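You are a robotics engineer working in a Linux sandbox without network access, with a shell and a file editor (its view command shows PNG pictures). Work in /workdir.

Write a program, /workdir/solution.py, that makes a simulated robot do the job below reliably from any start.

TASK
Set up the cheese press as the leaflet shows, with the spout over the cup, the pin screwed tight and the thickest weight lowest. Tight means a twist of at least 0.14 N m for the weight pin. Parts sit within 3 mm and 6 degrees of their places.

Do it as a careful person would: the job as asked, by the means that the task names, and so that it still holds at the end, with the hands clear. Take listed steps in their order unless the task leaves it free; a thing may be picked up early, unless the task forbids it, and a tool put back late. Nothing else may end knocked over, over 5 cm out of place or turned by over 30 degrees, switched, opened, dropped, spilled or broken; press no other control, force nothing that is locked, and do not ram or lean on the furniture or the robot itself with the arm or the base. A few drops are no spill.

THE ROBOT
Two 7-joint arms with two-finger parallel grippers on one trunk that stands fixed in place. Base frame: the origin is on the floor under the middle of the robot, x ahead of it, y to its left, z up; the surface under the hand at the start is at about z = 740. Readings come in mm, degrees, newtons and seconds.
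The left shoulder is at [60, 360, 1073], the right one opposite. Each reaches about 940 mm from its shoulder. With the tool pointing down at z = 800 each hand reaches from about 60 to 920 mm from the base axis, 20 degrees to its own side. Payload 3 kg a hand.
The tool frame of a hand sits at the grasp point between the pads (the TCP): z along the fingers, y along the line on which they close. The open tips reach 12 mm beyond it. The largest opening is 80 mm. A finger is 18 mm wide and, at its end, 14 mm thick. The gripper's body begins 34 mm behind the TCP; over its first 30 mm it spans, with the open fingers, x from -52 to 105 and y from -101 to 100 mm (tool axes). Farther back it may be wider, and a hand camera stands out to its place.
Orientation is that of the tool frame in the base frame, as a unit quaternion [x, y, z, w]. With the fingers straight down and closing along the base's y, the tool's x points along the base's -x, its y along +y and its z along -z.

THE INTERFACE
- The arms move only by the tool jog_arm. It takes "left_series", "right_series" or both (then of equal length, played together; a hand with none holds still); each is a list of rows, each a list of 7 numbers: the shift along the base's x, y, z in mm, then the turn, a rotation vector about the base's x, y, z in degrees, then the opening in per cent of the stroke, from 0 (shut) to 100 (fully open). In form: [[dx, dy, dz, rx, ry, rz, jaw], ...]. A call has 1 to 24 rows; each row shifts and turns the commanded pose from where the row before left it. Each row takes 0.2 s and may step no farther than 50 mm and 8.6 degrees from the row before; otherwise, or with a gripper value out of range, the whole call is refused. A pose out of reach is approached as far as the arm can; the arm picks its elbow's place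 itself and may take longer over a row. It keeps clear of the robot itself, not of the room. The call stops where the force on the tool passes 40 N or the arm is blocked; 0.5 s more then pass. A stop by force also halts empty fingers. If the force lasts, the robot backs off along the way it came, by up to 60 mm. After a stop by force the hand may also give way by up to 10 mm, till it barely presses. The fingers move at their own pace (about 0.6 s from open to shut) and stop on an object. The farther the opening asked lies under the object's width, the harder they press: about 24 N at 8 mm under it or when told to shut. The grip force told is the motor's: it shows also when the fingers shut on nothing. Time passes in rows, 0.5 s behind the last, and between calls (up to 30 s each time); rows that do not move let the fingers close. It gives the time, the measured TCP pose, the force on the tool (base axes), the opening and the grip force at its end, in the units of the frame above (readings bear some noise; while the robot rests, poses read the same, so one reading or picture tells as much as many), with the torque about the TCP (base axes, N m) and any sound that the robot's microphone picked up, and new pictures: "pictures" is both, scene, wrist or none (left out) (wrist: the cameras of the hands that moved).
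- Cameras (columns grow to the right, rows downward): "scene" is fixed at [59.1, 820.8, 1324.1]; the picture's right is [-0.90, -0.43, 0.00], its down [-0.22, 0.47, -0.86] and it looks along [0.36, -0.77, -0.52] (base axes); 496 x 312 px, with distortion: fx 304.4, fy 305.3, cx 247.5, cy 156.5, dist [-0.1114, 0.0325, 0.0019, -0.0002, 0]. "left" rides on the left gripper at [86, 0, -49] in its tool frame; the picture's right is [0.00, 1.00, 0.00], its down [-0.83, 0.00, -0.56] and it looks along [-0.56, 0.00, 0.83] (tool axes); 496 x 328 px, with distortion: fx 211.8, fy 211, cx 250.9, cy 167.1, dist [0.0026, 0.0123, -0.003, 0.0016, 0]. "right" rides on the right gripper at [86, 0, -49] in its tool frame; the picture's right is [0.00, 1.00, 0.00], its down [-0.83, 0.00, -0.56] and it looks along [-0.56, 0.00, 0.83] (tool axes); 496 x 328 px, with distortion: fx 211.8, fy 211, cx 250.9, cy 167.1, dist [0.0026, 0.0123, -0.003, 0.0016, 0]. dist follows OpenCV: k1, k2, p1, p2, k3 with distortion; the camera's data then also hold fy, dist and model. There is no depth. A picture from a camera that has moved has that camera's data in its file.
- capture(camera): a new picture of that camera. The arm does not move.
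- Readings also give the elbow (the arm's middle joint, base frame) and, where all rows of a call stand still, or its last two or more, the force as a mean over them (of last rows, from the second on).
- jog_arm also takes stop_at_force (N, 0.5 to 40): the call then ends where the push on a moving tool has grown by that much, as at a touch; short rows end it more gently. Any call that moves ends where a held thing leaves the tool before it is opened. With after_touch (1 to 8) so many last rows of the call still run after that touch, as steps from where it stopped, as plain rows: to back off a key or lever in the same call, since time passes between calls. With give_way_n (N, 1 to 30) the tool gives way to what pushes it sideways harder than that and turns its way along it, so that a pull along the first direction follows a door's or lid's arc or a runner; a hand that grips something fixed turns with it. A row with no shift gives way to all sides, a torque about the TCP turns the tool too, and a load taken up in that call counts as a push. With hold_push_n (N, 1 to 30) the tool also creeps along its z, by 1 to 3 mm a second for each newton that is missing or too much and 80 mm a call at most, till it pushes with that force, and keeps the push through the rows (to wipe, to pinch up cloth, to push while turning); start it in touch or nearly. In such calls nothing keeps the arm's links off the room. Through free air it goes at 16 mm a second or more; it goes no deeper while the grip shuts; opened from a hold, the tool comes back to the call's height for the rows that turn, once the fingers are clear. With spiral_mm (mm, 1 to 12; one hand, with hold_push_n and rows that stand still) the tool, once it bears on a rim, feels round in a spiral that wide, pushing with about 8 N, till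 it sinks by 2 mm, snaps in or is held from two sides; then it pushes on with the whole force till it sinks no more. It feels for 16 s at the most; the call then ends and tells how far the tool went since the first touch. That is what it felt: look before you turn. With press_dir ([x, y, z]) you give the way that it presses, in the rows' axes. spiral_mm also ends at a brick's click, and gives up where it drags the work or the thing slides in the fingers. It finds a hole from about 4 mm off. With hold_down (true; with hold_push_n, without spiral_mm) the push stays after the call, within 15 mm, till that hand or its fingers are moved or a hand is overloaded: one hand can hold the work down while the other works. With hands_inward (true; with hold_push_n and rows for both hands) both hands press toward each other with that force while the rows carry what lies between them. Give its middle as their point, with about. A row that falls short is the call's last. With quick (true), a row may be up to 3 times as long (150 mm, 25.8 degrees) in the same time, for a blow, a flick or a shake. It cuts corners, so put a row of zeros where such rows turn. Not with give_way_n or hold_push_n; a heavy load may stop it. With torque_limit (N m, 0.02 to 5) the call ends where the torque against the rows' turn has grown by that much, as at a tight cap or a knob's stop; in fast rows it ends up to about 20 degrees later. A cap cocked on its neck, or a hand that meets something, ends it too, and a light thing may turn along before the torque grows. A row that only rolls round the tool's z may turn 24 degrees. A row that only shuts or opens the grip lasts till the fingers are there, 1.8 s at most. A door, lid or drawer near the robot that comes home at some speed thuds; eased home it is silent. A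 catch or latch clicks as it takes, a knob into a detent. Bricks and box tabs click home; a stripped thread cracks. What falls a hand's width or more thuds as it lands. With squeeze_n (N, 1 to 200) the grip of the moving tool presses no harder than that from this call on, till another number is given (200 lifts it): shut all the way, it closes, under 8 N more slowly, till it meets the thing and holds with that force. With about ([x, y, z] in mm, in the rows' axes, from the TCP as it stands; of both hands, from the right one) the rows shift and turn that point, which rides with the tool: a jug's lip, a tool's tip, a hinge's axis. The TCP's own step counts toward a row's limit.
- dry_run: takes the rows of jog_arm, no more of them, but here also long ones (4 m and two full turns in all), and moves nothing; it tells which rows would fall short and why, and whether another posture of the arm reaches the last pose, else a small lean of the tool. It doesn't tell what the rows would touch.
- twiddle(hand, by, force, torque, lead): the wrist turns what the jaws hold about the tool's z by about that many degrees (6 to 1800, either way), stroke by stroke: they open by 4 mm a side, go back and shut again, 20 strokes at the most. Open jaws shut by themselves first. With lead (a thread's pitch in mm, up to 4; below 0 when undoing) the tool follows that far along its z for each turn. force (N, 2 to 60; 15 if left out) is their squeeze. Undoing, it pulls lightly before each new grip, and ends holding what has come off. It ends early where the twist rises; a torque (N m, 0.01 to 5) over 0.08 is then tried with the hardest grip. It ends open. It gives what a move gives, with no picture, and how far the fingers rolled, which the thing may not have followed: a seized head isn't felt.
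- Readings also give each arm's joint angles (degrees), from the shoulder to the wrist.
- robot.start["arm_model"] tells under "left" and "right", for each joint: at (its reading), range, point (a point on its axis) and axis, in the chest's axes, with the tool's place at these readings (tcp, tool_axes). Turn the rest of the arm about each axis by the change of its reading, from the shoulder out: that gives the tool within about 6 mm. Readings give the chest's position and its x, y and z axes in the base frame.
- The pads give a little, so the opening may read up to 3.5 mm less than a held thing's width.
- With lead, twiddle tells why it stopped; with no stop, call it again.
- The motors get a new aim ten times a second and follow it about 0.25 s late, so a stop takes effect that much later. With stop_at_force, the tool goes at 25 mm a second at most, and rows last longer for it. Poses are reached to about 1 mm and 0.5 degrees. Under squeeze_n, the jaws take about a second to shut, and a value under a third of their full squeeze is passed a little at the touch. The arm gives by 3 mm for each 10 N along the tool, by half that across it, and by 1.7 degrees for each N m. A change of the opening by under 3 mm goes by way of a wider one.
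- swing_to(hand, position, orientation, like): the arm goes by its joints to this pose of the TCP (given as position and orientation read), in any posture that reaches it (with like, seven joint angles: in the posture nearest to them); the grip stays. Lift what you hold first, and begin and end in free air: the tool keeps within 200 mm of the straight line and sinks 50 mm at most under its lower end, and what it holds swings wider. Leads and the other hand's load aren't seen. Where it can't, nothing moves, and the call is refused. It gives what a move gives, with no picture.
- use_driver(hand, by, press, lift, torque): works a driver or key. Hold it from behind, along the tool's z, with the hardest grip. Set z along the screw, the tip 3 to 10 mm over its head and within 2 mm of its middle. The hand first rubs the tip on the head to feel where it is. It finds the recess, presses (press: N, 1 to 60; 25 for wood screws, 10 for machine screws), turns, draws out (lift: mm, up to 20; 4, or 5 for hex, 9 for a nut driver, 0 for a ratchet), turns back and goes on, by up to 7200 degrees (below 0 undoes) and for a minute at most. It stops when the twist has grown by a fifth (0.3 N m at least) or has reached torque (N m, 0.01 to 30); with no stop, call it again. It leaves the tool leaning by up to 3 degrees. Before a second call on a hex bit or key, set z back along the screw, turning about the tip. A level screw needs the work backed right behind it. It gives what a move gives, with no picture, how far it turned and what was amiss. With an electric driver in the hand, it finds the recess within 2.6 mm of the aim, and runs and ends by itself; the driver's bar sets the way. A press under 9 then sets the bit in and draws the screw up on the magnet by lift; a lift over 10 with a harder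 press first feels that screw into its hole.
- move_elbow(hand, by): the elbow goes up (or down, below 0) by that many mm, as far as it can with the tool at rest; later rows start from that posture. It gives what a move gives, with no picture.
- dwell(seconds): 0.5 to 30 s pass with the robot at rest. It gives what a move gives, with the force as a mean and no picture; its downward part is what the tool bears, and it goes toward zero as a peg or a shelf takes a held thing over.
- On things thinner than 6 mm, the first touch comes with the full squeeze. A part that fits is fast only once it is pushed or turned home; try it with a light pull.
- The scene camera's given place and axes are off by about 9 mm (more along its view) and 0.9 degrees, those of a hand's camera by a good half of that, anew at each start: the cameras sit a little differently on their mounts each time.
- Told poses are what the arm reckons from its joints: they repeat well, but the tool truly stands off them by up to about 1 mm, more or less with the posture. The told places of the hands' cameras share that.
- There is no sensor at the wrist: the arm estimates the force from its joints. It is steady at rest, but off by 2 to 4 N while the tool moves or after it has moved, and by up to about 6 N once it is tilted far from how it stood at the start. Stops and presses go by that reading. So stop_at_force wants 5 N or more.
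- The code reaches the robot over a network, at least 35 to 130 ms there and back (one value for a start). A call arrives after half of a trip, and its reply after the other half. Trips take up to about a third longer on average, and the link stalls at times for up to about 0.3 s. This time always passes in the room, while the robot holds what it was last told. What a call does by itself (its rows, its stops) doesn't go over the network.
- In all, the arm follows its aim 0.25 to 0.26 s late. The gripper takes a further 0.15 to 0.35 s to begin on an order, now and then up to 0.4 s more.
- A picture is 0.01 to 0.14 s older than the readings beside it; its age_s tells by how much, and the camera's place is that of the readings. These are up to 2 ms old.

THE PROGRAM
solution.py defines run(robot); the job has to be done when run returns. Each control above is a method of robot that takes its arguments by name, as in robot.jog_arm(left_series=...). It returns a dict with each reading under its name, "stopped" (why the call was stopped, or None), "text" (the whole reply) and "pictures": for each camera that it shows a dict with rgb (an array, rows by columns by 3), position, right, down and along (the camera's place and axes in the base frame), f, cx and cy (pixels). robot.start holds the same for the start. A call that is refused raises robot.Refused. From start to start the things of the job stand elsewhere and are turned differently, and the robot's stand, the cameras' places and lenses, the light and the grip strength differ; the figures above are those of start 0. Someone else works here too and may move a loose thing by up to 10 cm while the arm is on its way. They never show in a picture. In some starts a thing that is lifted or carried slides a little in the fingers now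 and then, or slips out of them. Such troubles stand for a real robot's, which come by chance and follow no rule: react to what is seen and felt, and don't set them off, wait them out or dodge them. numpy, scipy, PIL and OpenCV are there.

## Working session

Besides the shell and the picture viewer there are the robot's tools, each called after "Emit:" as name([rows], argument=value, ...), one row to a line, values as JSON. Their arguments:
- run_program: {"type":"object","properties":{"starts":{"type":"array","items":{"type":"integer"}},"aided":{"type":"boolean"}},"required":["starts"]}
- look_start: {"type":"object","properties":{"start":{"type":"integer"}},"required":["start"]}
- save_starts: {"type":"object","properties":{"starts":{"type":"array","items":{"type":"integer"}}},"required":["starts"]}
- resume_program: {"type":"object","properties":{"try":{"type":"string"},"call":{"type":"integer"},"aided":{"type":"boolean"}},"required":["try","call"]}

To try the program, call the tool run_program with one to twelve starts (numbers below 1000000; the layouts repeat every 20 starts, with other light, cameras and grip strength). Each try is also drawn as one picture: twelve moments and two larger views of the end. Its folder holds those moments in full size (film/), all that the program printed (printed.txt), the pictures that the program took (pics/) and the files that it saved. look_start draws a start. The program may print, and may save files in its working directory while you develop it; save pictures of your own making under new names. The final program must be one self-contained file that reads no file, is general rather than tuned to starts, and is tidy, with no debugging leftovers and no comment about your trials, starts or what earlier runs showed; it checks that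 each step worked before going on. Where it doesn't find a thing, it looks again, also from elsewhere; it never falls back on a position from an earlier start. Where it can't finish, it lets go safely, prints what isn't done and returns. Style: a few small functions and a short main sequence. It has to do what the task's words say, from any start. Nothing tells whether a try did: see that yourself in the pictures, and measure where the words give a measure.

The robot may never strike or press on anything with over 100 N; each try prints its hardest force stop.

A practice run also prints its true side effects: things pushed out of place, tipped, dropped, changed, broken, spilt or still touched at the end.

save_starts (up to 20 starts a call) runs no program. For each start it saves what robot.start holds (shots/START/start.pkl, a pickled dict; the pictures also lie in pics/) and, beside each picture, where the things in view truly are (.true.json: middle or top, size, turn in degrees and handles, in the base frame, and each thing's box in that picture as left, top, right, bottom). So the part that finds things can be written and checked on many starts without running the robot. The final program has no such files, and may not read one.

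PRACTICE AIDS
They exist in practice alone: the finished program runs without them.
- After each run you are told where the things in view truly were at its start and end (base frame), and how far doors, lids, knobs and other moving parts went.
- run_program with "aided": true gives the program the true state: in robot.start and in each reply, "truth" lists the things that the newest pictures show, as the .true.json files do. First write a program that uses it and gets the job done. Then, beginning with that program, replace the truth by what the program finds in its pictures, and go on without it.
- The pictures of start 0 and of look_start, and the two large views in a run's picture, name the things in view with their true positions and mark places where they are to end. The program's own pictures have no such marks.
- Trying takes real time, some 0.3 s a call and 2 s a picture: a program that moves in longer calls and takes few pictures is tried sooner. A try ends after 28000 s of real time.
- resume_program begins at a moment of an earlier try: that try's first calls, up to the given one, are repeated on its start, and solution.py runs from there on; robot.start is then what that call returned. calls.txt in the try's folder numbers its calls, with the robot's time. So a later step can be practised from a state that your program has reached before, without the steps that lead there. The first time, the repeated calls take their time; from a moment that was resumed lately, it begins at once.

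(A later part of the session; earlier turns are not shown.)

Emit:
run_program(starts=[40,42,43,44,45,47,49,53,54,56], aided=true)

```text
start 40: the program crashed; ended at 396 s after 207 calls; force stops 0; side effects: press post1 is still touched; picture: runs/016_start40/film.png
truly, at the start (base frame, mm): press base middle [487.0, -44.0, 767.0], turned -100.0 degrees; guide post middle [593.0, -231.0, 834.0], turned -92.0 degrees; guide post middle [591.0, -286.0, 834.0], turned -92.0 degrees; guide post middle [589.0, -341.0, 834.0], turned -92.0 degrees; guide post middle [586.0, -396.0, 834.0], turned -92.0 degrees; drip tray middle [347.0, 186.0, 758.0], turned -90.0 degrees; filled cheese mould middle [317.0, 414.0, 788.0], turned 135.0 degrees; mould follower middle [347.0, -318.0, 765.0], turned -14.0 degrees; pusher block middle [491.0, -384.0, 768.0], turned 163.0 degrees; press plate middle [527.0, 264.0, 780.0], turned -80.0 degrees; thick weight middle [489.0, -264.0, 763.0], turned -51.0 degrees; medium weight middle [293.0, -30.0, 749.0], turned 95.0 degrees; thin weight middle [298.0, -526.0, 751.0], turned 175.0 degrees; whey cup middle [466.0, -531.0, 765.0], turned -159.0 degrees; weight pin middle [399.0, -420.0, 777.0], turned 113.0 degrees; parts board middle [463.0, -346.0, 754.0], turned -92.0 degrees
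truly, at the end (base frame, mm): press base middle [487.0, -44.0, 767.0], turned -100.0 degrees; guide post middle [579.0, 15.0, 854.0], turned -85.0 degrees; guide post middle [552.0, -439.0, 954.0], turned -179.0 degrees; guide post middle [589.0, -341.0, 834.0], turned -92.0 degrees; guide post middle [586.0, -396.0, 834.0], turned -92.0 degrees; drip tray middle [347.0, 186.0, 758.0], turned -90.0 degrees; filled cheese mould middle [317.0, 414.0, 788.0], turned 135.0 degrees; mould follower middle [347.0, -318.0, 765.0], turned -14.0 degrees; pusher block middle [491.0, -384.0, 768.0], turned 163.0 degrees; press plate middle [527.0, 264.0, 780.0], turned -80.0 degrees; thick weight middle [489.0, -263.0, 763.0], turned -51.0 degrees; medium weight middle [293.0, -30.0, 749.0], turned 95.0 degrees; thin weight middle [299.0, -526.0, 751.0], turned 175.0 degrees; whey cup middle [419.0, -32.0, 765.0], turned -127.0 degrees; weight pin middle [399.0, -420.0, 777.0], turned 113.0 degrees; parts board middle [463.0, -345.0, 754.0], turned -92.0 degrees
cup: it slipped out of the fingers
post: it slipped out of the fingers
post: it slipped out of the fingers
post: the post cannot be set down from this grip
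post: the post cannot be set down from this grip
post: there is no room for the post
post: the post cannot be set down from this grip
post: the post cannot be set down from this grip
post: the post cannot be set down from this grip
post: the post cannot be set down from this grip
post: the post cannot be set down from this grip
Traceback (most recent call last):
  File "solution.py", line 1385, in run
    try: _run(spy)
         ~~~~^^^^^
  File "solution.py", line 1298, in run
    persist(bench, step)
    ~~~~~~~^^^^^^^^^^^^^
  File "solution.py", line 1410, in persist
    try: _p(b,s)
         ~~^^^^^
  File "solution.py", line 1343, in g
    r=f(*a,**k); after(r,b,*a,**k); return r
  File "solution.py", line 1258, in persist
    set_aside(bench)
    ~~~~~~~~~^^^^^^^
  File "solution.py", line 1247, in set_aside
    step = next((step for step in spare_steps(bench, arm.load) if best_spin(bench, arm, step) is not None), None)
                                  ~~~~~~~~~~~^^^^^^^^^^^^^^^^^
  File "solution.py", line 1111, in spare_steps
    if tilt(part.pose) > 45:
       ~~~~^^^^^^^^^^^
  File "solution.py", line 84, in tilt
    return np.degrees(np.arccos(np.clip(pose[..., 2, 2], -1, 1)))
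                                        ~~~~^^^^^^^^^^^
TypeError: 'NoneType' object is not subscriptable

start 42: the program crashed; ended at 546 s after 242 calls; force stops 0; side effects: press post2 is still touched; picture: runs/016_start42/film.png
truly, at the start (base frame, mm): press base middle [587.0, 77.0, 767.0], turned -87.0 degrees; guide post middle [665.0, -93.0, 834.0], turned -90.0 degrees; guide post middle [665.0, -148.0, 834.0], turned -90.0 degrees; guide post middle [665.0, -203.0, 834.0], turned -90.0 degrees; guide post middle [665.0, -258.0, 834.0], turned -90.0 degrees; drip tray middle [435.0, 293.0, 758.0], turned 8.0 degrees; filled cheese mould middle [412.0, 531.0, 788.0], turned 26.0 degrees; mould follower middle [528.0, -162.0, 765.0], turned -81.0 degrees; pusher block middle [393.0, -342.0, 768.0], turned 164.0 degrees; press plate middle [647.0, 430.0, 777.0], turned 147.0 degrees; thick weight middle [645.0, -455.0, 755.0], turned -137.0 degrees; medium weight middle [481.0, -363.0, 757.0], turned 156.0 degrees; thin weight middle [601.0, -304.0, 754.0], turned -73.0 degrees; whey cup middle [799.0, -237.0, 761.0], turned 167.0 degrees; weight pin middle [617.0, -218.0, 777.0], turned -93.0 degrees; parts board middle [540.0, -212.0, 754.0], turned -90.0 degrees
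truly, at the end (base frame, mm): press base middle [587.0, 77.0, 767.0], turned -87.0 degrees; guide post middle [663.0, 156.0, 854.0], turned -76.0 degrees; guide post middle [729.0, 27.0, 747.0], turned 2.0 degrees; guide post middle [574.0, 152.0, 928.0], turned -87.0 degrees; guide post middle [665.0, -258.0, 834.0], turned -90.0 degrees; drip tray middle [435.0, 293.0, 758.0], turned 8.0 degrees; filled cheese mould middle [412.0, 531.0, 788.0], turned 26.0 degrees; mould follower middle [528.0, -162.0, 765.0], turned -81.0 degrees; pusher block middle [393.0, -342.0, 768.0], turned 164.0 degrees; press plate middle [647.0, 430.0, 777.0], turned 147.0 degrees; thick weight middle [645.0, -455.0, 755.0], turned -137.0 degrees; medium weight middle [481.0, -363.0, 757.0], turned 156.0 degrees; thin weight middle [601.0, -304.0, 754.0], turned -73.0 degrees; whey cup middle [519.0, 74.0, 765.0], turned 160.0 degrees; weight pin middle [617.0, -218.0, 777.0], turned -93.0 degrees; leaflet middle [845.0, 76.0, 873.0], turned -91.0 degrees
cup: it slipped out of the fingers
post: it slipped out of the fingers
post: it slipped out of the fingers
post: the post is out of reach
post: the post is out of reach
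post: the post is out of reach
post: the post is out of reach
post: the post is out of reach
Traceback (most recent call last):
  File "solution.py", line 1385, in run
    try: _run(spy)
         ~~~~^^^^^
  File "solution.py", line 1298, in run
    persist(bench, step)
    ~~~~~~~^^^^^^^^^^^^^
  File "solution.py", line 1410, in persist
    try: _p(b,s)
         ~~^^^^^
  File "solution.py", line 1343, in g
    r=f(*a,**k); after(r,b,*a,**k); return r
  File "solution.py", line 1259, in persist
    return carry_out(bench, step._replace(play=step.play + .25 * tried))
  File "solution.py", line 1236, in carry_out
    place(bench, bench.holder(), now)
    ~~~~~^^^^^^^^^^^^^^^^^^^^^^^^^^^^
  File "solution.py", line 1343, in g
    r=f(*a,**k); after(r,b,*a,**k); return r
  File "solution.py", line 1171, in place
    if bench.approach(arm, step.support, aim, entry + 8) and arm.insert(aim(), entry):
       ~~~~~~~~~~~~~~^^^^^^^^^^^^^^^^^^^^^^^^^^^^^^^^^^^
  File "solution.py", line 1343, in g
    r=f(*a,**k); after(r,b,*a,**k); return r
  File "solution.py", line 917, in approach
    if not self.confirm(thing, views):
           ~~~~~~~~~~~~^^^^^^^^^^^^^^
  File "solution.py", line 1343, in g
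    r=f(*a,**k); after(r,b,*a,**k); return r
  File "solution.py", line 969, in confirm
    self.put(thing, pose)
    ~~~~~~~~^^^^^^^^^^^^^
  File "solution.py", line 953, in put
    part.pose = pose @ inverse(thing.pose) @ part.pose
                ~~~~~~~~~~~~~~~~~~~~~~~~~~~^~~~~~~~~~~
ValueError: matmul: Input operand 1 does not have enough dimensions (has 0, gufunc core with signature (n?,k),(k,m?)->(n?,m?) requires 1)

start 43: the program crashed; ended at 1195 s after 653 calls; force stops 0; side effects: press post1 is still touched; picture: runs/016_start43/film.png
truly, at the start (base frame, mm): press base middle [668.0, -32.0, 767.0], turned -90.0 degrees; guide post middle [767.0, -202.0, 834.0], turned -90.0 degrees; guide post middle [767.0, -257.0, 834.0], turned -90.0 degrees; guide post middle [767.0, -312.0, 834.0], turned -90.0 degrees; guide post middle [767.0, -367.0, 834.0], turned -90.0 degrees; drip tray middle [520.0, 180.0, 758.0], turned 132.0 degrees; filled cheese mould middle [494.0, 385.0, 788.0], turned 121.0 degrees; mould follower middle [678.0, -239.0, 765.0], turned 6.0 degrees; pusher block middle [594.0, -502.0, 765.0], turned 179.0 degrees; press plate middle [729.0, 203.0, 780.0], turned -94.0 degrees; thick weight middle [657.0, -344.0, 763.0], turned -12.0 degrees; medium weight middle [483.0, -159.0, 756.0], turned -108.0 degrees; thin weight middle [469.0, -384.0, 754.0], turned 83.0 degrees; whey cup middle [458.0, -291.0, 766.0], turned -83.0 degrees; weight pin middle [909.0, -439.0, 769.0], turned -142.0 degrees; parts board middle [642.0, 254.0, 748.0], turned -94.0 degrees
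truly, at the end (base frame, mm): press base middle [733.0, -39.0, 767.0], turned -91.0 degrees; guide post middle [783.0, -192.0, 780.0], turned -174.0 degrees; guide post middle [723.0, 37.0, 931.0], turned -91.0 degrees; guide post middle [767.0, -312.0, 834.0], turned -90.0 degrees; guide post middle [811.0, -116.0, 854.0], turned -61.0 degrees; drip tray middle [520.0, 180.0, 758.0], turned 132.0 degrees; filled cheese mould middle [494.0, 385.0, 788.0], turned 121.0 degrees; mould follower middle [678.0, -239.0, 765.0], turned 6.0 degrees; pusher block middle [594.0, -502.0, 765.0], turned 179.0 degrees; press plate middle [729.0, 203.0, 780.0], turned -94.0 degrees; thick weight middle [657.0, -344.0, 763.0], turned -12.0 degrees; medium weight middle [483.0, -159.0, 756.0], turned -108.0 degrees; thin weight middle [469.0, -384.0, 753.0], turned 83.0 degrees; whey cup middle [664.0, -37.0, 765.0], turned -64.0 degrees; weight pin middle [909.0, -439.0, 769.0], turned -142.0 degrees; leaflet middle [948.0, 5.0, 873.0], turned -89.0 degrees
cup: it slipped out of the fingers
cup: it slipped out of the fingers
post: it slipped out of the fingers
post: it does not go in
post: it does not go in
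post: it does not go in
post: it does not go in
post: the post cannot be set down from this grip
post: the post does not sit in its place
post: it slipped out of the fingers
post: the post is out of reach
post: the post is out of reach
post: the post is out of reach
post: the post is out of reach
Traceback (most recent call last):
  File "solution.py", line 1385, in run
    try: _run(spy)
         ~~~~^^^^^
  File "solution.py", line 1298, in run
    persist(bench, step)
    ~~~~~~~^^^^^^^^^^^^^
  File "solution.py", line 1410, in persist
    try: _p(b,s)
         ~~^^^^^
  File "solution.py", line 1343, in g
    r=f(*a,**k); after(r,b,*a,**k); return r
  File "solution.py", line 1259, in persist
    return carry_out(bench, step._replace(play=step.play + .25 * tried))
  File "solution.py", line 1236, in carry_out
    place(bench, bench.holder(), now)
    ~~~~~^^^^^^^^^^^^^^^^^^^^^^^^^^^^
  File "solution.py", line 1343, in g
    r=f(*a,**k); after(r,b,*a,**k); return r
  File "solution.py", line 1171, in place
    if bench.approach(arm, step.support, aim, entry + 8) and arm.insert(aim(), entry):
       ~~~~~~~~~~~~~~^^^^^^^^^^^^^^^^^^^^^^^^^^^^^^^^^^^
  File "solution.py", line 1343, in g
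    r=f(*a,**k); after(r,b,*a,**k); return r
  File "solution.py", line 917, in approach
    if not self.confirm(thing, views):
           ~~~~~~~~~~~~^^^^^^^^^^^^^^
  File "solution.py", line 1343, in g
    r=f(*a,**k); after(r,b,*a,**k); return r
  File "solution.py", line 969, in confirm
    self.put(thing, pose)
    ~~~~~~~~^^^^^^^^^^^^^
  File "solution.py", line 953, in put
    part.pose = pose @ inverse(thing.pose) @ part.pose
                ~~~~~~~~~~~~~~~~~~~~~~~~~~~^~~~~~~~~~~
ValueError: matmul: Input operand 1 does not have enough dimensions (has 0, gufunc core with signature (n?,k),(k,m?)->(n?,m?) requires 1)

start 44: the program crashed; ended at 703 s after 294 calls; force stops 0; side effects: press post2 is still touched; picture: runs/016_start44/film.png
truly, at the start (base frame, mm): press base middle [644.0, 55.0, 767.0], turned -90.0 degrees; guide post middle [767.0, -102.0, 834.0], turned -90.0 degrees; guide post middle [767.0, -157.0, 834.0], turned -90.0 degrees; guide post middle [767.0, -212.0, 834.0], turned -90.0 degrees; guide post middle [767.0, -267.0, 834.0], turned -90.0 degrees; drip tray middle [559.0, 327.0, 758.0], turned 66.0 degrees; filled cheese mould middle [561.0, 503.0, 788.0], turned 80.0 degrees; mould follower middle [657.0, -117.0, 765.0], turned -90.0 degrees; pusher block middle [724.0, -323.0, 768.0], turned -32.0 degrees; press plate middle [755.0, 285.0, 780.0], turned 83.0 degrees; thick weight middle [567.0, -358.0, 763.0], turned 148.0 degrees; medium weight middle [555.0, -225.0, 757.0], turned 31.0 degrees; thin weight middle [474.0, -309.0, 754.0], turned -174.0 degrees; whey cup middle [809.0, -440.0, 761.0], turned -20.0 degrees; weight pin middle [693.0, -435.0, 769.0], turned -27.0 degrees; parts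 board middle [642.0, -222.0, 754.0], turned -90.0 degrees
truly, at the end (base frame, mm): press base middle [644.0, 55.0, 767.0], turned -90.0 degrees; guide post middle [758.0, 83.0, 747.0], turned -178.0 degrees; guide post middle [767.0, -157.0, 834.0], turned -90.0 degrees; guide post middle [632.0, 130.0, 930.0], turned -90.0 degrees; guide post middle [681.0, -109.0, 765.0], turned 57.0 degrees; drip tray middle [559.0, 327.0, 758.0], turned 66.0 degrees; filled cheese mould middle [561.0, 503.0, 788.0], turned 80.0 degrees; mould follower middle [657.0, -117.0, 765.0], turned -90.0 degrees; pusher block middle [724.0, -323.0, 768.0], turned -32.0 degrees; press plate middle [755.0, 285.0, 780.0], turned 83.0 degrees; thick weight middle [567.0, -358.0, 763.0], turned 148.0 degrees; medium weight middle [555.0, -225.0, 757.0], turned 31.0 degrees; thin weight middle [474.0, -309.0, 754.0], turned -174.0 degrees; whey cup middle [574.0, 53.0, 765.0], turned -115.0 degrees; weight pin middle [693.0, -435.0, 769.0], turned -27.0 degrees; parts board middle [630.0, 371.0, 748.0], turned -92.0 degrees
cup: it slipped out of the fingers
post: it slipped out of the fingers
post: the post is out of reach
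post: the post is out of reach
post: the post is out of reach
post: the post is out of reach
post: the post is out of reach
post: it slipped out of the fingers
post: the post is out of reach
post: the post is out of reach
post: the post is out of reach
post: the post is out of reach
post: the post is out of reach
Traceback (most recent call last):
  File "solution.py", line 1385, in run
    try: _run(spy)
         ~~~~^^^^^
  File "solution.py", line 1298, in run
    persist(bench, step)
    ~~~~~~~^^^^^^^^^^^^^
  File "solution.py", line 1410, in persist
    try: _p(b,s)
         ~~^^^^^
  File "solution.py", line 1343, in g
    r=f(*a,**k); after(r,b,*a,**k); return r
  File "solution.py", line 1259, in persist
    return carry_out(bench, step._replace(play=step.play + .25 * tried))
  File "solution.py", line 1236, in carry_out
    place(bench, bench.holder(), now)
    ~~~~~^^^^^^^^^^^^^^^^^^^^^^^^^^^^
  File "solution.py", line 1343, in g
    r=f(*a,**k); after(r,b,*a,**k); return r
  File "solution.py", line 1171, in place
    if bench.approach(arm, step.support, aim, entry + 8) and arm.insert(aim(), entry):
       ~~~~~~~~~~~~~~^^^^^^^^^^^^^^^^^^^^^^^^^^^^^^^^^^^
  File "solution.py", line 1343, in g
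    r=f(*a,**k); after(r,b,*a,**k); return r
  File "solution.py", line 917, in approach
    if not self.confirm(thing, views):
           ~~~~~~~~~~~~^^^^^^^^^^^^^^
  File "solution.py", line 1343, in g
    r=f(*a,**k); after(r,b,*a,**k); return r
  File "solution.py", line 969, in confirm
    self.put(thing, pose)
    ~~~~~~~~^^^^^^^^^^^^^
  File "solution.py", line 953, in put
    part.pose = pose @ inverse(thing.pose) @ part.pose
                ~~~~~~~~~~~~~~~~~~~~~~~~~~~^~~~~~~~~~~
ValueError: matmul: Input operand 1 does not have enough dimensions (has 0, gufunc core with signature (n?,k),(k,m?)->(n?,m?) requires 1)

start 45: the program crashed; ended at 741 s after 245 calls; force stops 0; side effects: press post1 is still touched; picture: runs/016_start45/film.png
truly, at the start (base frame, mm): press base middle [631.0, -122.0, 767.0], turned -87.0 degrees; guide post middle [706.0, -295.0, 834.0], turned -90.0 degrees; guide post middle [706.0, -350.0, 834.0], turned -90.0 degrees; guide post middle [706.0, -405.0, 834.0], turned -90.0 degrees; guide post middle [706.0, -460.0, 834.0], turned -90.0 degrees; drip tray middle [500.0, 100.0, 758.0], turned -88.0 degrees; filled cheese mould middle [569.0, 310.0, 788.0], turned 14.0 degrees; mould follower middle [607.0, -363.0, 765.0], turned 93.0 degrees; pusher block middle [842.0, -410.0, 760.0], turned -133.0 degrees; press plate middle [666.0, 145.0, 780.0], turned -88.0 degrees; thick weight middle [496.0, -404.0, 763.0], turned -132.0 degrees; medium weight middle [467.0, -165.0, 749.0], turned -41.0 degrees; thin weight middle [553.0, -650.0, 746.0], turned -39.0 degrees; whey cup middle [613.0, -508.0, 769.0], turned -108.0 degrees; weight pin middle [821.0, -545.0, 769.0], turned -159.0 degrees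; parts board middle [581.0, -415.0, 754.0], turned -90.0 degrees
truly, at the end (base frame, mm): press base middle [631.0, -122.0, 767.0], turned -87.0 degrees; guide post middle [714.0, -262.0, 781.0], turned -52.0 degrees; guide post middle [618.0, -48.0, 929.0], turned -101.0 degrees; guide post middle [706.0, -405.0, 834.0], turned -90.0 degrees; guide post middle [838.0, -261.0, 747.0], turned 6.0 degrees; drip tray middle [500.0, 100.0, 758.0], turned -88.0 degrees; filled cheese mould middle [569.0, 310.0, 788.0], turned 14.0 degrees; mould follower middle [608.0, -362.0, 765.0], turned 93.0 degrees; pusher block middle [842.0, -410.0, 760.0], turned -133.0 degrees; press plate middle [666.0, 145.0, 780.0], turned -88.0 degrees; thick weight middle [496.0, -404.0, 763.0], turned -132.0 degrees; medium weight middle [467.0, -165.0, 749.0], turned -41.0 degrees; thin weight middle [553.0, -650.0, 746.0], turned -39.0 degrees; whey cup middle [653.0, -251.0, 772.0], turned 32.0 degrees; weight pin middle [821.0, -545.0, 769.0], turned -159.0 degrees; parts board middle [575.0, 187.0, 748.0], turned -88.0 degrees
cup: it slipped out of the fingers
cup: the cup is out of reach
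cup: the cup is out of reach
cup: the cup is out of reach
cup: the cup is out of reach
cup: the cup is out of reach
post: it slipped out of the fingers
post: the post is out of reach
post: the post is out of reach
post: the post is out of reach
post: the post is out of reach
post: the post is out of reach
post: it slipped out of the fingers
post: the post is out of reach
post: the post is out of reach
post: the post is out of reach
post: the post is out of reach
post: the post is out of reach
Traceback (most recent call last):
  File "solution.py", line 1385, in run
    try: _run(spy)
         ~~~~^^^^^
  File "solution.py", line 1298, in run
    persist(bench, step)
    ~~~~~~~^^^^^^^^^^^^^
  File "solution.py", line 1410, in persist
    try: _p(b,s)
         ~~^^^^^
  File "solution.py", line 1343, in g
    r=f(*a,**k); after(r,b,*a,**k); return r
  File "solution.py", line 1259, in persist
    return carry_out(bench, step._replace(play=step.play + .25 * tried))
  File "solution.py", line 1236, in carry_out
    place(bench, bench.holder(), now)
    ~~~~~^^^^^^^^^^^^^^^^^^^^^^^^^^^^
  File "solution.py", line 1343, in g
    r=f(*a,**k); after(r,b,*a,**k); return r
  File "solution.py", line 1171, in place
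    if bench.approach(arm, step.support, aim, entry + 8) and arm.insert(aim(), entry):
       ~~~~~~~~~~~~~~^^^^^^^^^^^^^^^^^^^^^^^^^^^^^^^^^^^
  File "solution.py", line 1343, in g
    r=f(*a,**k); after(r,b,*a,**k); return r
  File "solution.py", line 917, in approach
    if not self.confirm(thing, views):
           ~~~~~~~~~~~~^^^^^^^^^^^^^^
  File "solution.py", line 1343, in g
    r=f(*a,**k); after(r,b,*a,**k); return r
  File "solution.py", line 969, in confirm
    self.put(thing, pose)
    ~~~~~~~~^^^^^^^^^^^^^
  File "solution.py", line 953, in put
    part.pose = pose @ inverse(thing.pose) @ part.pose
                ~~~~~~~~~~~~~~~~~~~~~~~~~~~^~~~~~~~~~~
ValueError: matmul: Input operand 1 does not have enough dimensions (has 0, gufunc core with signature (n?,k),(k,m?)->(n?,m?) requires 1)

start 47: the program crashed; ended at 797 s after 246 calls; force stops 0; side effects: press post1 is still touched; picture: runs/016_start47/film.png
truly, at the start (base frame, mm): press base middle [549.0, 26.0, 767.0], turned -88.0 degrees; guide post middle [608.0, -142.0, 834.0], turned -90.0 degrees; guide post middle [608.0, -197.0, 834.0], turned -90.0 degrees; guide post middle [608.0, -252.0, 834.0], turned -90.0 degrees; guide post middle [607.0, -307.0, 834.0], turned -90.0 degrees; drip tray middle [430.0, 231.0, 758.0], turned -93.0 degrees; filled cheese mould middle [452.0, 492.0, 787.0], turned 115.0 degrees; mould follower middle [498.0, -156.0, 765.0], turned -90.0 degrees; pusher block middle [470.0, -293.0, 768.0], turned 38.0 degrees; press plate middle [600.0, 264.0, 780.0], turned -93.0 degrees; thick weight middle [362.0, -117.0, 763.0], turned 75.0 degrees; medium weight middle [359.0, 40.0, 749.0], turned -72.0 degrees; thin weight middle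 [442.0, -371.0, 754.0], turned 178.0 degrees; whey cup middle [560.0, -454.0, 761.0], turned 148.0 degrees; weight pin middle [476.0, -477.0, 769.0], turned -89.0 degrees; parts board middle [512.0, 313.0, 748.0], turned -93.0 degrees
truly, at the end (base frame, mm): press base middle [549.0, 26.0, 767.0], turned -88.0 degrees; guide post middle [633.0, -114.0, 781.0], turned -122.0 degrees; guide post middle [535.0, 101.0, 929.0], turned -88.0 degrees; guide post middle [608.0, -252.0, 834.0], turned -90.0 degrees; guide post middle [684.0, -190.0, 751.0], turned 159.0 degrees; drip tray middle [430.0, 231.0, 758.0], turned -93.0 degrees; filled cheese mould middle [452.0, 492.0, 787.0], turned 115.0 degrees; mould follower middle [498.0, -156.0, 765.0], turned -90.0 degrees; pusher block middle [470.0, -293.0, 768.0], turned 38.0 degrees; press plate middle [600.0, 264.0, 780.0], turned -93.0 degrees; thick weight middle [362.0, -117.0, 763.0], turned 75.0 degrees; medium weight middle [359.0, 40.0, 749.0], turned -72.0 degrees; thin weight middle [442.0, -371.0, 754.0], turned 178.0 degrees; whey cup middle [401.0, -187.0, 773.0], turned 98.0 degrees; weight pin middle [476.0, -477.0, 769.0], turned -89.0 degrees; parts board middle [512.0, 313.0, 748.0], turned -93.0 degrees
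cup: it slipped out of the fingers
cup: the cup is out of reach
cup: the cup is out of reach
cup: the cup is out of reach
cup: the cup is out of reach
cup: the cup is out of reach
post: it slipped out of the fingers
post: the post is out of reach
post: the post is out of reach
post: the post is out of reach
post: the post is out of reach
post: the post is out of reach
post: it slipped out of the fingers
post: the post is out of reach
post: the post is out of reach
post: the post is out of reach
post: the post is out of reach
post: the post is out of reach
Traceback (most recent call last):
  File "solution.py", line 1385, in run
    try: _run(spy)
         ~~~~^^^^^
  File "solution.py", line 1298, in run
    persist(bench, step)
    ~~~~~~~^^^^^^^^^^^^^
  File "solution.py", line 1410, in persist
    try: _p(b,s)
         ~~^^^^^
  File "solution.py", line 1343, in g
    r=f(*a,**k); after(r,b,*a,**k); return r
  File "solution.py", line 1259, in persist
    return carry_out(bench, step._replace(play=step.play + .25 * tried))
  File "solution.py", line 1236, in carry_out
    place(bench, bench.holder(), now)
    ~~~~~^^^^^^^^^^^^^^^^^^^^^^^^^^^^
  File "solution.py", line 1343, in g
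    r=f(*a,**k); after(r,b,*a,**k); return r
  File "solution.py", line 1171, in place
    if bench.approach(arm, step.support, aim, entry + 8) and arm.insert(aim(), entry):
       ~~~~~~~~~~~~~~^^^^^^^^^^^^^^^^^^^^^^^^^^^^^^^^^^^
  File "solution.py", line 1343, in g
    r=f(*a,**k); after(r,b,*a,**k); return r
  File "solution.py", line 917, in approach
    if not self.confirm(thing, views):
           ~~~~~~~~~~~~^^^^^^^^^^^^^^
  File "solution.py", line 1343, in g
    r=f(*a,**k); after(r,b,*a,**k); return r
  File "solution.py", line 969, in confirm
    self.put(thing, pose)
    ~~~~~~~~^^^^^^^^^^^^^
  File "solution.py", line 953, in put
    part.pose = pose @ inverse(thing.pose) @ part.pose
                ~~~~~~~~~~~~~~~~~~~~~~~~~~~^~~~~~~~~~~
ValueError: matmul: Input operand 1 does not have enough dimensions (has 0, gufunc core with signature (n?,k),(k,m?)->(n?,m?) requires 1)

start 49: the program ran to its end; ended at 1707 s after 929 calls; force stops 0; side effects: press platen was dropped, not set down; press rod was dropped, not set down; press follower was dropped, not set down; press dish was dropped, not set down; press weight200 was dropped, not set down; picture: runs/016_start49/film.png
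truly, at the start (base frame, mm): press base middle [518.0, -82.0, 767.0], turned -90.0 degrees; guide post middle [617.0, -252.0, 834.0], turned -90.0 degrees; guide post middle [617.0, -307.0, 834.0], turned -90.0 degrees; guide post middle [617.0, -362.0, 834.0], turned -90.0 degrees; guide post middle [617.0, -417.0, 834.0], turned -90.0 degrees; drip tray middle [379.0, 123.0, 758.0], turned -20.0 degrees; filled cheese mould middle [416.0, 364.0, 788.0], turned -98.0 degrees; mould follower middle [688.0, -430.0, 762.0], turned -89.0 degrees; pusher block middle [367.0, -261.0, 768.0], turned 28.0 degrees; press plate middle [573.0, 154.0, 780.0], turned -92.0 degrees; thick weight middle [368.0, -401.0, 763.0], turned 61.0 degrees; medium weight middle [543.0, -236.0, 757.0], turned 72.0 degrees; thin weight middle [484.0, -574.0, 746.0], turned -74.0 degrees; whey cup middle [625.0, -610.0, 761.0], turned 116.0 degrees; weight pin middle [576.0, -446.0, 777.0], turned 87.0 degrees; parts board middle [485.0, 202.0, 748.0], turned -92.0 degrees
truly, at the end (base frame, mm): press base middle [518.0, -82.0, 767.0], turned -90.0 degrees; guide post middle [597.0, -7.0, 854.0], turned -79.0 degrees; guide post middle [596.0, -158.0, 854.0], turned -101.0 degrees; guide post middle [507.0, -7.0, 854.0], turned -11.0 degrees; guide post middle [506.0, -157.0, 854.0], turned -56.0 degrees; drip tray middle [535.0, -82.0, 800.0], turned -90.0 degrees; filled cheese mould middle [552.0, -82.0, 834.0], turned -127.0 degrees; pusher block middle [553.0, -82.0, 879.0], turned 33.0 degrees; press plate middle [551.0, -83.0, 922.0], turned -91.0 degrees; thick weight middle [551.0, -82.0, 928.0], turned 104.0 degrees; medium weight middle [551.0, -82.0, 952.0], turned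 0.0 degrees; thin weight middle [551.0, -83.0, 967.0], turned 7.0 degrees; whey cup middle [448.0, -83.0, 765.0], turned 137.0 degrees; weight pin middle [551.0, -83.0, 962.0], turned 63.0 degrees; parts board middle [492.0, -372.0, 754.0], turned -90.0 degrees
cup: it slipped out of the fingers
post: it slipped out of the fingers
post: it slipped out of the fingers
tray: it slipped out of the fingers
mould: it slipped out of the fingers
follower: it slipped out of the fingers
pusher: it slipped out of the fingers
plate: it slipped out of the fingers
pin: it slipped out of the fingers
pin: it does not go in
pin: it does not go in
pin: the arm was stopped: stopped in row 2 (right hand): the force on the tool changed by as much as was asked; the commanded pose now lies on the row's line, as far along as the tool got
thin weight: it slipped out of the fingers
Not seen in place: post, post

start 53: the program crashed; ended at 1012 s after 389 calls; force stops 0; side effects: press post2 is still touched; picture: runs/016_start53/film.png
truly, at the start (base frame, mm): press base middle [568.0, -82.0, 767.0], turned -90.0 degrees; guide post middle [667.0, -252.0, 834.0], turned -90.0 degrees; guide post middle [667.0, -307.0, 834.0], turned -90.0 degrees; guide post middle [667.0, -362.0, 834.0], turned -90.0 degrees; guide post middle [667.0, -417.0, 834.0], turned -90.0 degrees; drip tray middle [450.0, 127.0, 758.0], turned 48.0 degrees; filled cheese mould middle [529.0, 324.0, 788.0], turned 117.0 degrees; mould follower middle [557.0, -267.0, 765.0], turned -90.0 degrees; pusher block middle [497.0, -568.0, 760.0], turned 141.0 degrees; press plate middle [673.0, 154.0, 780.0], turned -91.0 degrees; thick weight middle [411.0, -462.0, 763.0], turned 47.0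 degrees; medium weight middle [592.0, -445.0, 757.0], turned -84.0 degrees; thin weight middle [437.0, -372.0, 754.0], turned -90.0 degrees; whey cup middle [585.0, -557.0, 765.0], turned 155.0 degrees; weight pin middle [499.0, -350.0, 777.0], turned 53.0 degrees; parts board middle [542.0, 208.0, 748.0], turned -90.0 degrees
truly, at the end (base frame, mm): press base middle [567.0, -82.0, 767.0], turned -89.0 degrees; guide post middle [702.0, -103.0, 747.0], turned -11.0 degrees; guide post middle [667.0, -307.0, 834.0], turned -90.0 degrees; guide post middle [557.0, -7.0, 929.0], turned -15.0 degrees; guide post middle [582.0, -241.0, 778.0], turned -146.0 degrees; drip tray middle [450.0, 127.0, 758.0], turned 48.0 degrees; filled cheese mould middle [529.0, 324.0, 788.0], turned 117.0 degrees; mould follower middle [557.0, -267.0, 765.0], turned -90.0 degrees; pusher block middle [497.0, -568.0, 760.0], turned 141.0 degrees; press plate middle [673.0, 154.0, 780.0], turned -91.0 degrees; thick weight middle [411.0, -462.0, 763.0], turned 47.0 degrees; medium weight middle [592.0, -445.0, 757.0], turned -84.0 degrees; thin weight middle [437.0, -372.0, 754.0], turned -90.0 degrees; whey cup middle [459.0, -160.0, 761.0], turned -120.0 degrees; weight pin middle [499.0, -350.0, 777.0], turned 53.0 degrees; parts board middle [542.0, 208.0, 748.0], turned -90.0 degrees
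cup: it slipped out of the fingers
cup: the cup is out of reach
cup: the cup is out of reach
cup: the cup is out of reach
cup: the cup is out of reach
cup: the cup is out of reach
post: it slipped out of the fingers
post: the fingers missed it
post: the post does not stay where it is seen
post: the fingers missed it
post: the fingers missed it
post: the fingers missed it
post: it slipped out of the fingers
post: the post is out of reach
post: the post is out of reach
post: the post is out of reach
post: the post is out of reach
post: the post is out of reach
Traceback (most recent call last):
  File "solution.py", line 1385, in run
    try: _run(spy)
         ~~~~^^^^^
  File "solution.py", line 1298, in run
    persist(bench, step)
    ~~~~~~~^^^^^^^^^^^^^
  File "solution.py", line 1410, in persist
    try: _p(b,s)
         ~~^^^^^
  File "solution.py", line 1343, in g
    r=f(*a,**k); after(r,b,*a,**k); return r
  File "solution.py", line 1259, in persist
    return carry_out(bench, step._replace(play=step.play + .25 * tried))
  File "solution.py", line 1236, in carry_out
    place(bench, bench.holder(), now)
    ~~~~~^^^^^^^^^^^^^^^^^^^^^^^^^^^^
  File "solution.py", line 1343, in g
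    r=f(*a,**k); after(r,b,*a,**k); return r
  File "solution.py", line 1171, in place
    if bench.approach(arm, step.support, aim, entry + 8) and arm.insert(aim(), entry):
       ~~~~~~~~~~~~~~^^^^^^^^^^^^^^^^^^^^^^^^^^^^^^^^^^^
  File "solution.py", line 1343, in g
    r=f(*a,**k); after(r,b,*a,**k); return r
  File "solution.py", line 917, in approach
    if not self.confirm(thing, views):
           ~~~~~~~~~~~~^^^^^^^^^^^^^^
  File "solution.py", line 1343, in g
    r=f(*a,**k); after(r,b,*a,**k); return r
  File "solution.py", line 969, in confirm
    self.put(thing, pose)
    ~~~~~~~~^^^^^^^^^^^^^
  File "solution.py", line 953, in put
    part.pose = pose @ inverse(thing.pose) @ part.pose
                ~~~~~~~~~~~~~~~~~~~~~~~~~~~^~~~~~~~~~~
ValueError: matmul: Input operand 1 does not have enough dimensions (has 0, gufunc core with signature (n?,k),(k,m?)->(n?,m?) requires 1)

start 54: the program crashed; ended at 701 s after 244 calls; force stops 0; side effects: press post3 is still touched; picture: runs/016_start54/film.png
truly, at the start (base frame, mm): press base middle [518.0, -77.0, 767.0], turned -94.0 degrees; guide post middle [617.0, -252.0, 834.0], turned -90.0 degrees; guide post middle [617.0, -307.0, 834.0], turned -90.0 degrees; guide post middle [617.0, -362.0, 834.0], turned -90.0 degrees; guide post middle [617.0, -417.0, 834.0], turned -90.0 degrees; drip tray middle [407.0, 131.0, 758.0], turned -13.0 degrees; filled cheese mould middle [333.0, 306.0, 788.0], turned 41.0 degrees; mould follower middle [330.0, -474.0, 765.0], turned 138.0 degrees; pusher block middle [355.0, -35.0, 760.0], turned -172.0 degrees; press plate middle [587.0, 192.0, 780.0], turned -84.0 degrees; thick weight middle [445.0, -558.0, 760.0], turned 169.0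 degrees; medium weight middle [422.0, -267.0, 757.0], turned -94.0 degrees; thin weight middle [439.0, -454.0, 754.0], turned 23.0 degrees; whey cup middle [339.0, -257.0, 769.0], turned 168.0 degrees; weight pin middle [534.0, -617.0, 769.0], turned 51.0 degrees; parts board middle [492.0, -372.0, 754.0], turned -90.0 degrees
truly, at the end (base frame, mm): press base middle [523.0, -48.0, 767.0], turned -92.0 degrees; guide post middle [670.0, -71.0, 747.0], turned -24.0 degrees; guide post middle [617.0, -307.0, 834.0], turned -90.0 degrees; guide post middle [617.0, -362.0, 834.0], turned -90.0 degrees; guide post middle [576.0, 326.0, 849.0], turned -76.0 degrees; drip tray middle [407.0, 131.0, 758.0], turned -13.0 degrees; filled cheese mould middle [333.0, 306.0, 788.0], turned 41.0 degrees; mould follower middle [330.0, -474.0, 765.0], turned 138.0 degrees; pusher block middle [355.0, -35.0, 760.0], turned -172.0 degrees; press plate middle [587.0, 192.0, 780.0], turned -84.0 degrees; thick weight middle [445.0, -558.0, 760.0], turned 169.0 degrees; medium weight middle [422.0, -267.0, 757.0], turned -94.0 degrees; thin weight middle [439.0, -454.0, 754.0], turned 23.0 degrees; whey cup middle [382.0, -197.0, 770.0], turned -168.0 degrees; weight pin middle [534.0, -617.0, 769.0], turned 51.0 degrees; parts board middle [493.0, 227.0, 748.0], turned -84.0 degrees
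cup: it slipped out of the fingers
cup: the cup is out of reach
cup: the cup is out of reach
cup: the cup is out of reach
cup: the cup is out of reach
cup: the cup is out of reach
post: it slipped out of the fingers
post: the fingers missed it
post: the post is out of reach
post: the post is out of reach
post: the post is out of reach
post: the post is out of reach
post: it slipped out of the fingers
post: the post cannot be set down from this grip
post: the post cannot be set down from this grip
post: there is no room for the post
post: the post cannot be set down from this grip
post: the post cannot be set down from this grip
post: the post cannot be set down from this grip
post: the post cannot be set down from this grip
post: the post cannot be set down from this grip
Traceback (most recent call last):
  File "solution.py", line 1385, in run
    try: _run(spy)
         ~~~~^^^^^
  File "solution.py", line 1298, in run
    persist(bench, step)
    ~~~~~~~^^^^^^^^^^^^^
  File "solution.py", line 1410, in persist
    try: _p(b,s)
         ~~^^^^^
  File "solution.py", line 1343, in g
    r=f(*a,**k); after(r,b,*a,**k); return r
  File "solution.py", line 1258, in persist
    set_aside(bench)
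    ~~~~~~~~~^^^^^^^
  File "solution.py", line 1247, in set_aside
    step = next((step for step in spare_steps(bench, arm.load) if best_spin(bench, arm, step) is not None), None)
                                  ~~~~~~~~~~~^^^^^^^^^^^^^^^^^
  File "solution.py", line 1111, in spare_steps
    if tilt(part.pose) > 45:
       ~~~~^^^^^^^^^^^
  File "solution.py", line 84, in tilt
    return np.degrees(np.arccos(np.clip(pose[..., 2, 2], -1, 1)))
                                        ~~~~^^^^^^^^^^^
TypeError: 'NoneType' object is not subscriptable

start 56: the program crashed; ended at 795 s after 295 calls; force stops 0; side effects: press post2 is still touched; picture: runs/016_start56/film.png
truly, at the start (base frame, mm): press base middle [668.0, -32.0, 767.0], turned -90.0 degrees; guide post middle [767.0, -202.0, 834.0], turned -90.0 degrees; guide post middle [767.0, -257.0, 834.0], turned -90.0 degrees; guide post middle [767.0, -312.0, 834.0], turned -90.0 degrees; guide post middle [767.0, -367.0, 834.0], turned -90.0 degrees; drip tray middle [563.0, 167.0, 758.0], turned -86.0 degrees; filled cheese mould middle [578.0, 352.0, 788.0], turned -1.0 degrees; mould follower middle [892.0, -349.0, 757.0], turned -86.0 degrees; pusher block middle [659.0, -281.0, 768.0], turned -86.0 degrees; press plate middle [789.0, 280.0, 779.0], turned -179.0 degrees; thick weight middle [524.0, -539.0, 755.0], turned 130.0 degrees; medium weight middle [509.0, -212.0, 757.0], turned -177.0 degrees; thin weight middle [584.0, -307.0, 754.0], turned 9.0 degrees; whey cup middle [694.0, -556.0, 761.0], turned 107.0 degrees; weight pin middle [723.0, -162.0, 777.0], turned 75.0 degrees; parts board middle [634.0, 257.0, 748.0], turned -86.0 degrees
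truly, at the end (base frame, mm): press base middle [668.0, -32.0, 767.0], turned -90.0 degrees; guide post middle [723.0, -135.0, 747.0], turned -89.0 degrees; guide post middle [817.0, -48.0, 747.0], turned -28.0 degrees; guide post middle [657.0, 43.0, 930.0], turned -95.0 degrees; guide post middle [767.0, -367.0, 834.0], turned -90.0 degrees; drip tray middle [563.0, 167.0, 758.0], turned -86.0 degrees; filled cheese mould middle [578.0, 352.0, 788.0], turned -1.0 degrees; mould follower middle [892.0, -349.0, 757.0], turned -86.0 degrees; pusher block middle [659.0, -281.0, 768.0], turned -86.0 degrees; press plate middle [789.0, 280.0, 779.0], turned -179.0 degrees; thick weight middle [524.0, -539.0, 755.0], turned 130.0 degrees; medium weight middle [509.0, -212.0, 757.0], turned -177.0 degrees; thin weight middle [584.0, -307.0, 754.0], turned 9.0 degrees; whey cup middle [598.0, -31.0, 765.0], turned 90.0 degrees; weight pin middle [723.0, -162.0, 777.0], turned 76.0 degrees; parts board middle [634.0, 257.0, 748.0], turned -86.0 degrees
cup: it slipped out of the fingers
post: it slipped out of the fingers
post: the post is out of reach
post: the post is out of reach
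post: the post is out of reach
post: the post is out of reach
post: the post is out of reach
post: it slipped out of the fingers
post: the fingers missed it
post: the post is out of reach
post: the post is out of reach
post: the post is out of reach
post: the post is out of reach
Traceback (most recent call last):
  File "solution.py", line 1385, in run
    try: _run(spy)
         ~~~~^^^^^
  File "solution.py", line 1298, in run
    persist(bench, step)
    ~~~~~~~^^^^^^^^^^^^^
  File "solution.py", line 1410, in persist
    try: _p(b,s)
         ~~^^^^^
  File "solution.py", line 1343, in g
    r=f(*a,**k); after(r,b,*a,**k); return r
  File "solution.py", line 1259, in persist
    return carry_out(bench, step._replace(play=step.play + .25 * tried))
  File "solution.py", line 1236, in carry_out
    place(bench, bench.holder(), now)
    ~~~~~^^^^^^^^^^^^^^^^^^^^^^^^^^^^
  File "solution.py", line 1343, in g
    r=f(*a,**k); after(r,b,*a,**k); return r
  File "solution.py", line 1171, in place
    if bench.approach(arm, step.support, aim, entry + 8) and arm.insert(aim(), entry):
       ~~~~~~~~~~~~~~^^^^^^^^^^^^^^^^^^^^^^^^^^^^^^^^^^^
  File "solution.py", line 1343, in g
    r=f(*a,**k); after(r,b,*a,**k); return r
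  File "solution.py", line 917, in approach
    if not self.confirm(thing, views):
           ~~~~~~~~~~~~^^^^^^^^^^^^^^
  File "solution.py", line 1343, in g
    r=f(*a,**k); after(r,b,*a,**k); return r
  File "solution.py", line 969, in confirm
    self.put(thing, pose)
    ~~~~~~~~^^^^^^^^^^^^^
  File "solution.py", line 953, in put
    part.pose = pose @ inverse(thing.pose) @ part.pose
                ~~~~~~~~~~~~~~~~~~~~~~~~~~~^~~~~~~~~~~
ValueError: matmul: Input operand 1 does not have enough dimensions (has 0, gufunc core with signature (n?,k),(k,m?)->(n?,m?) requires 1)
```

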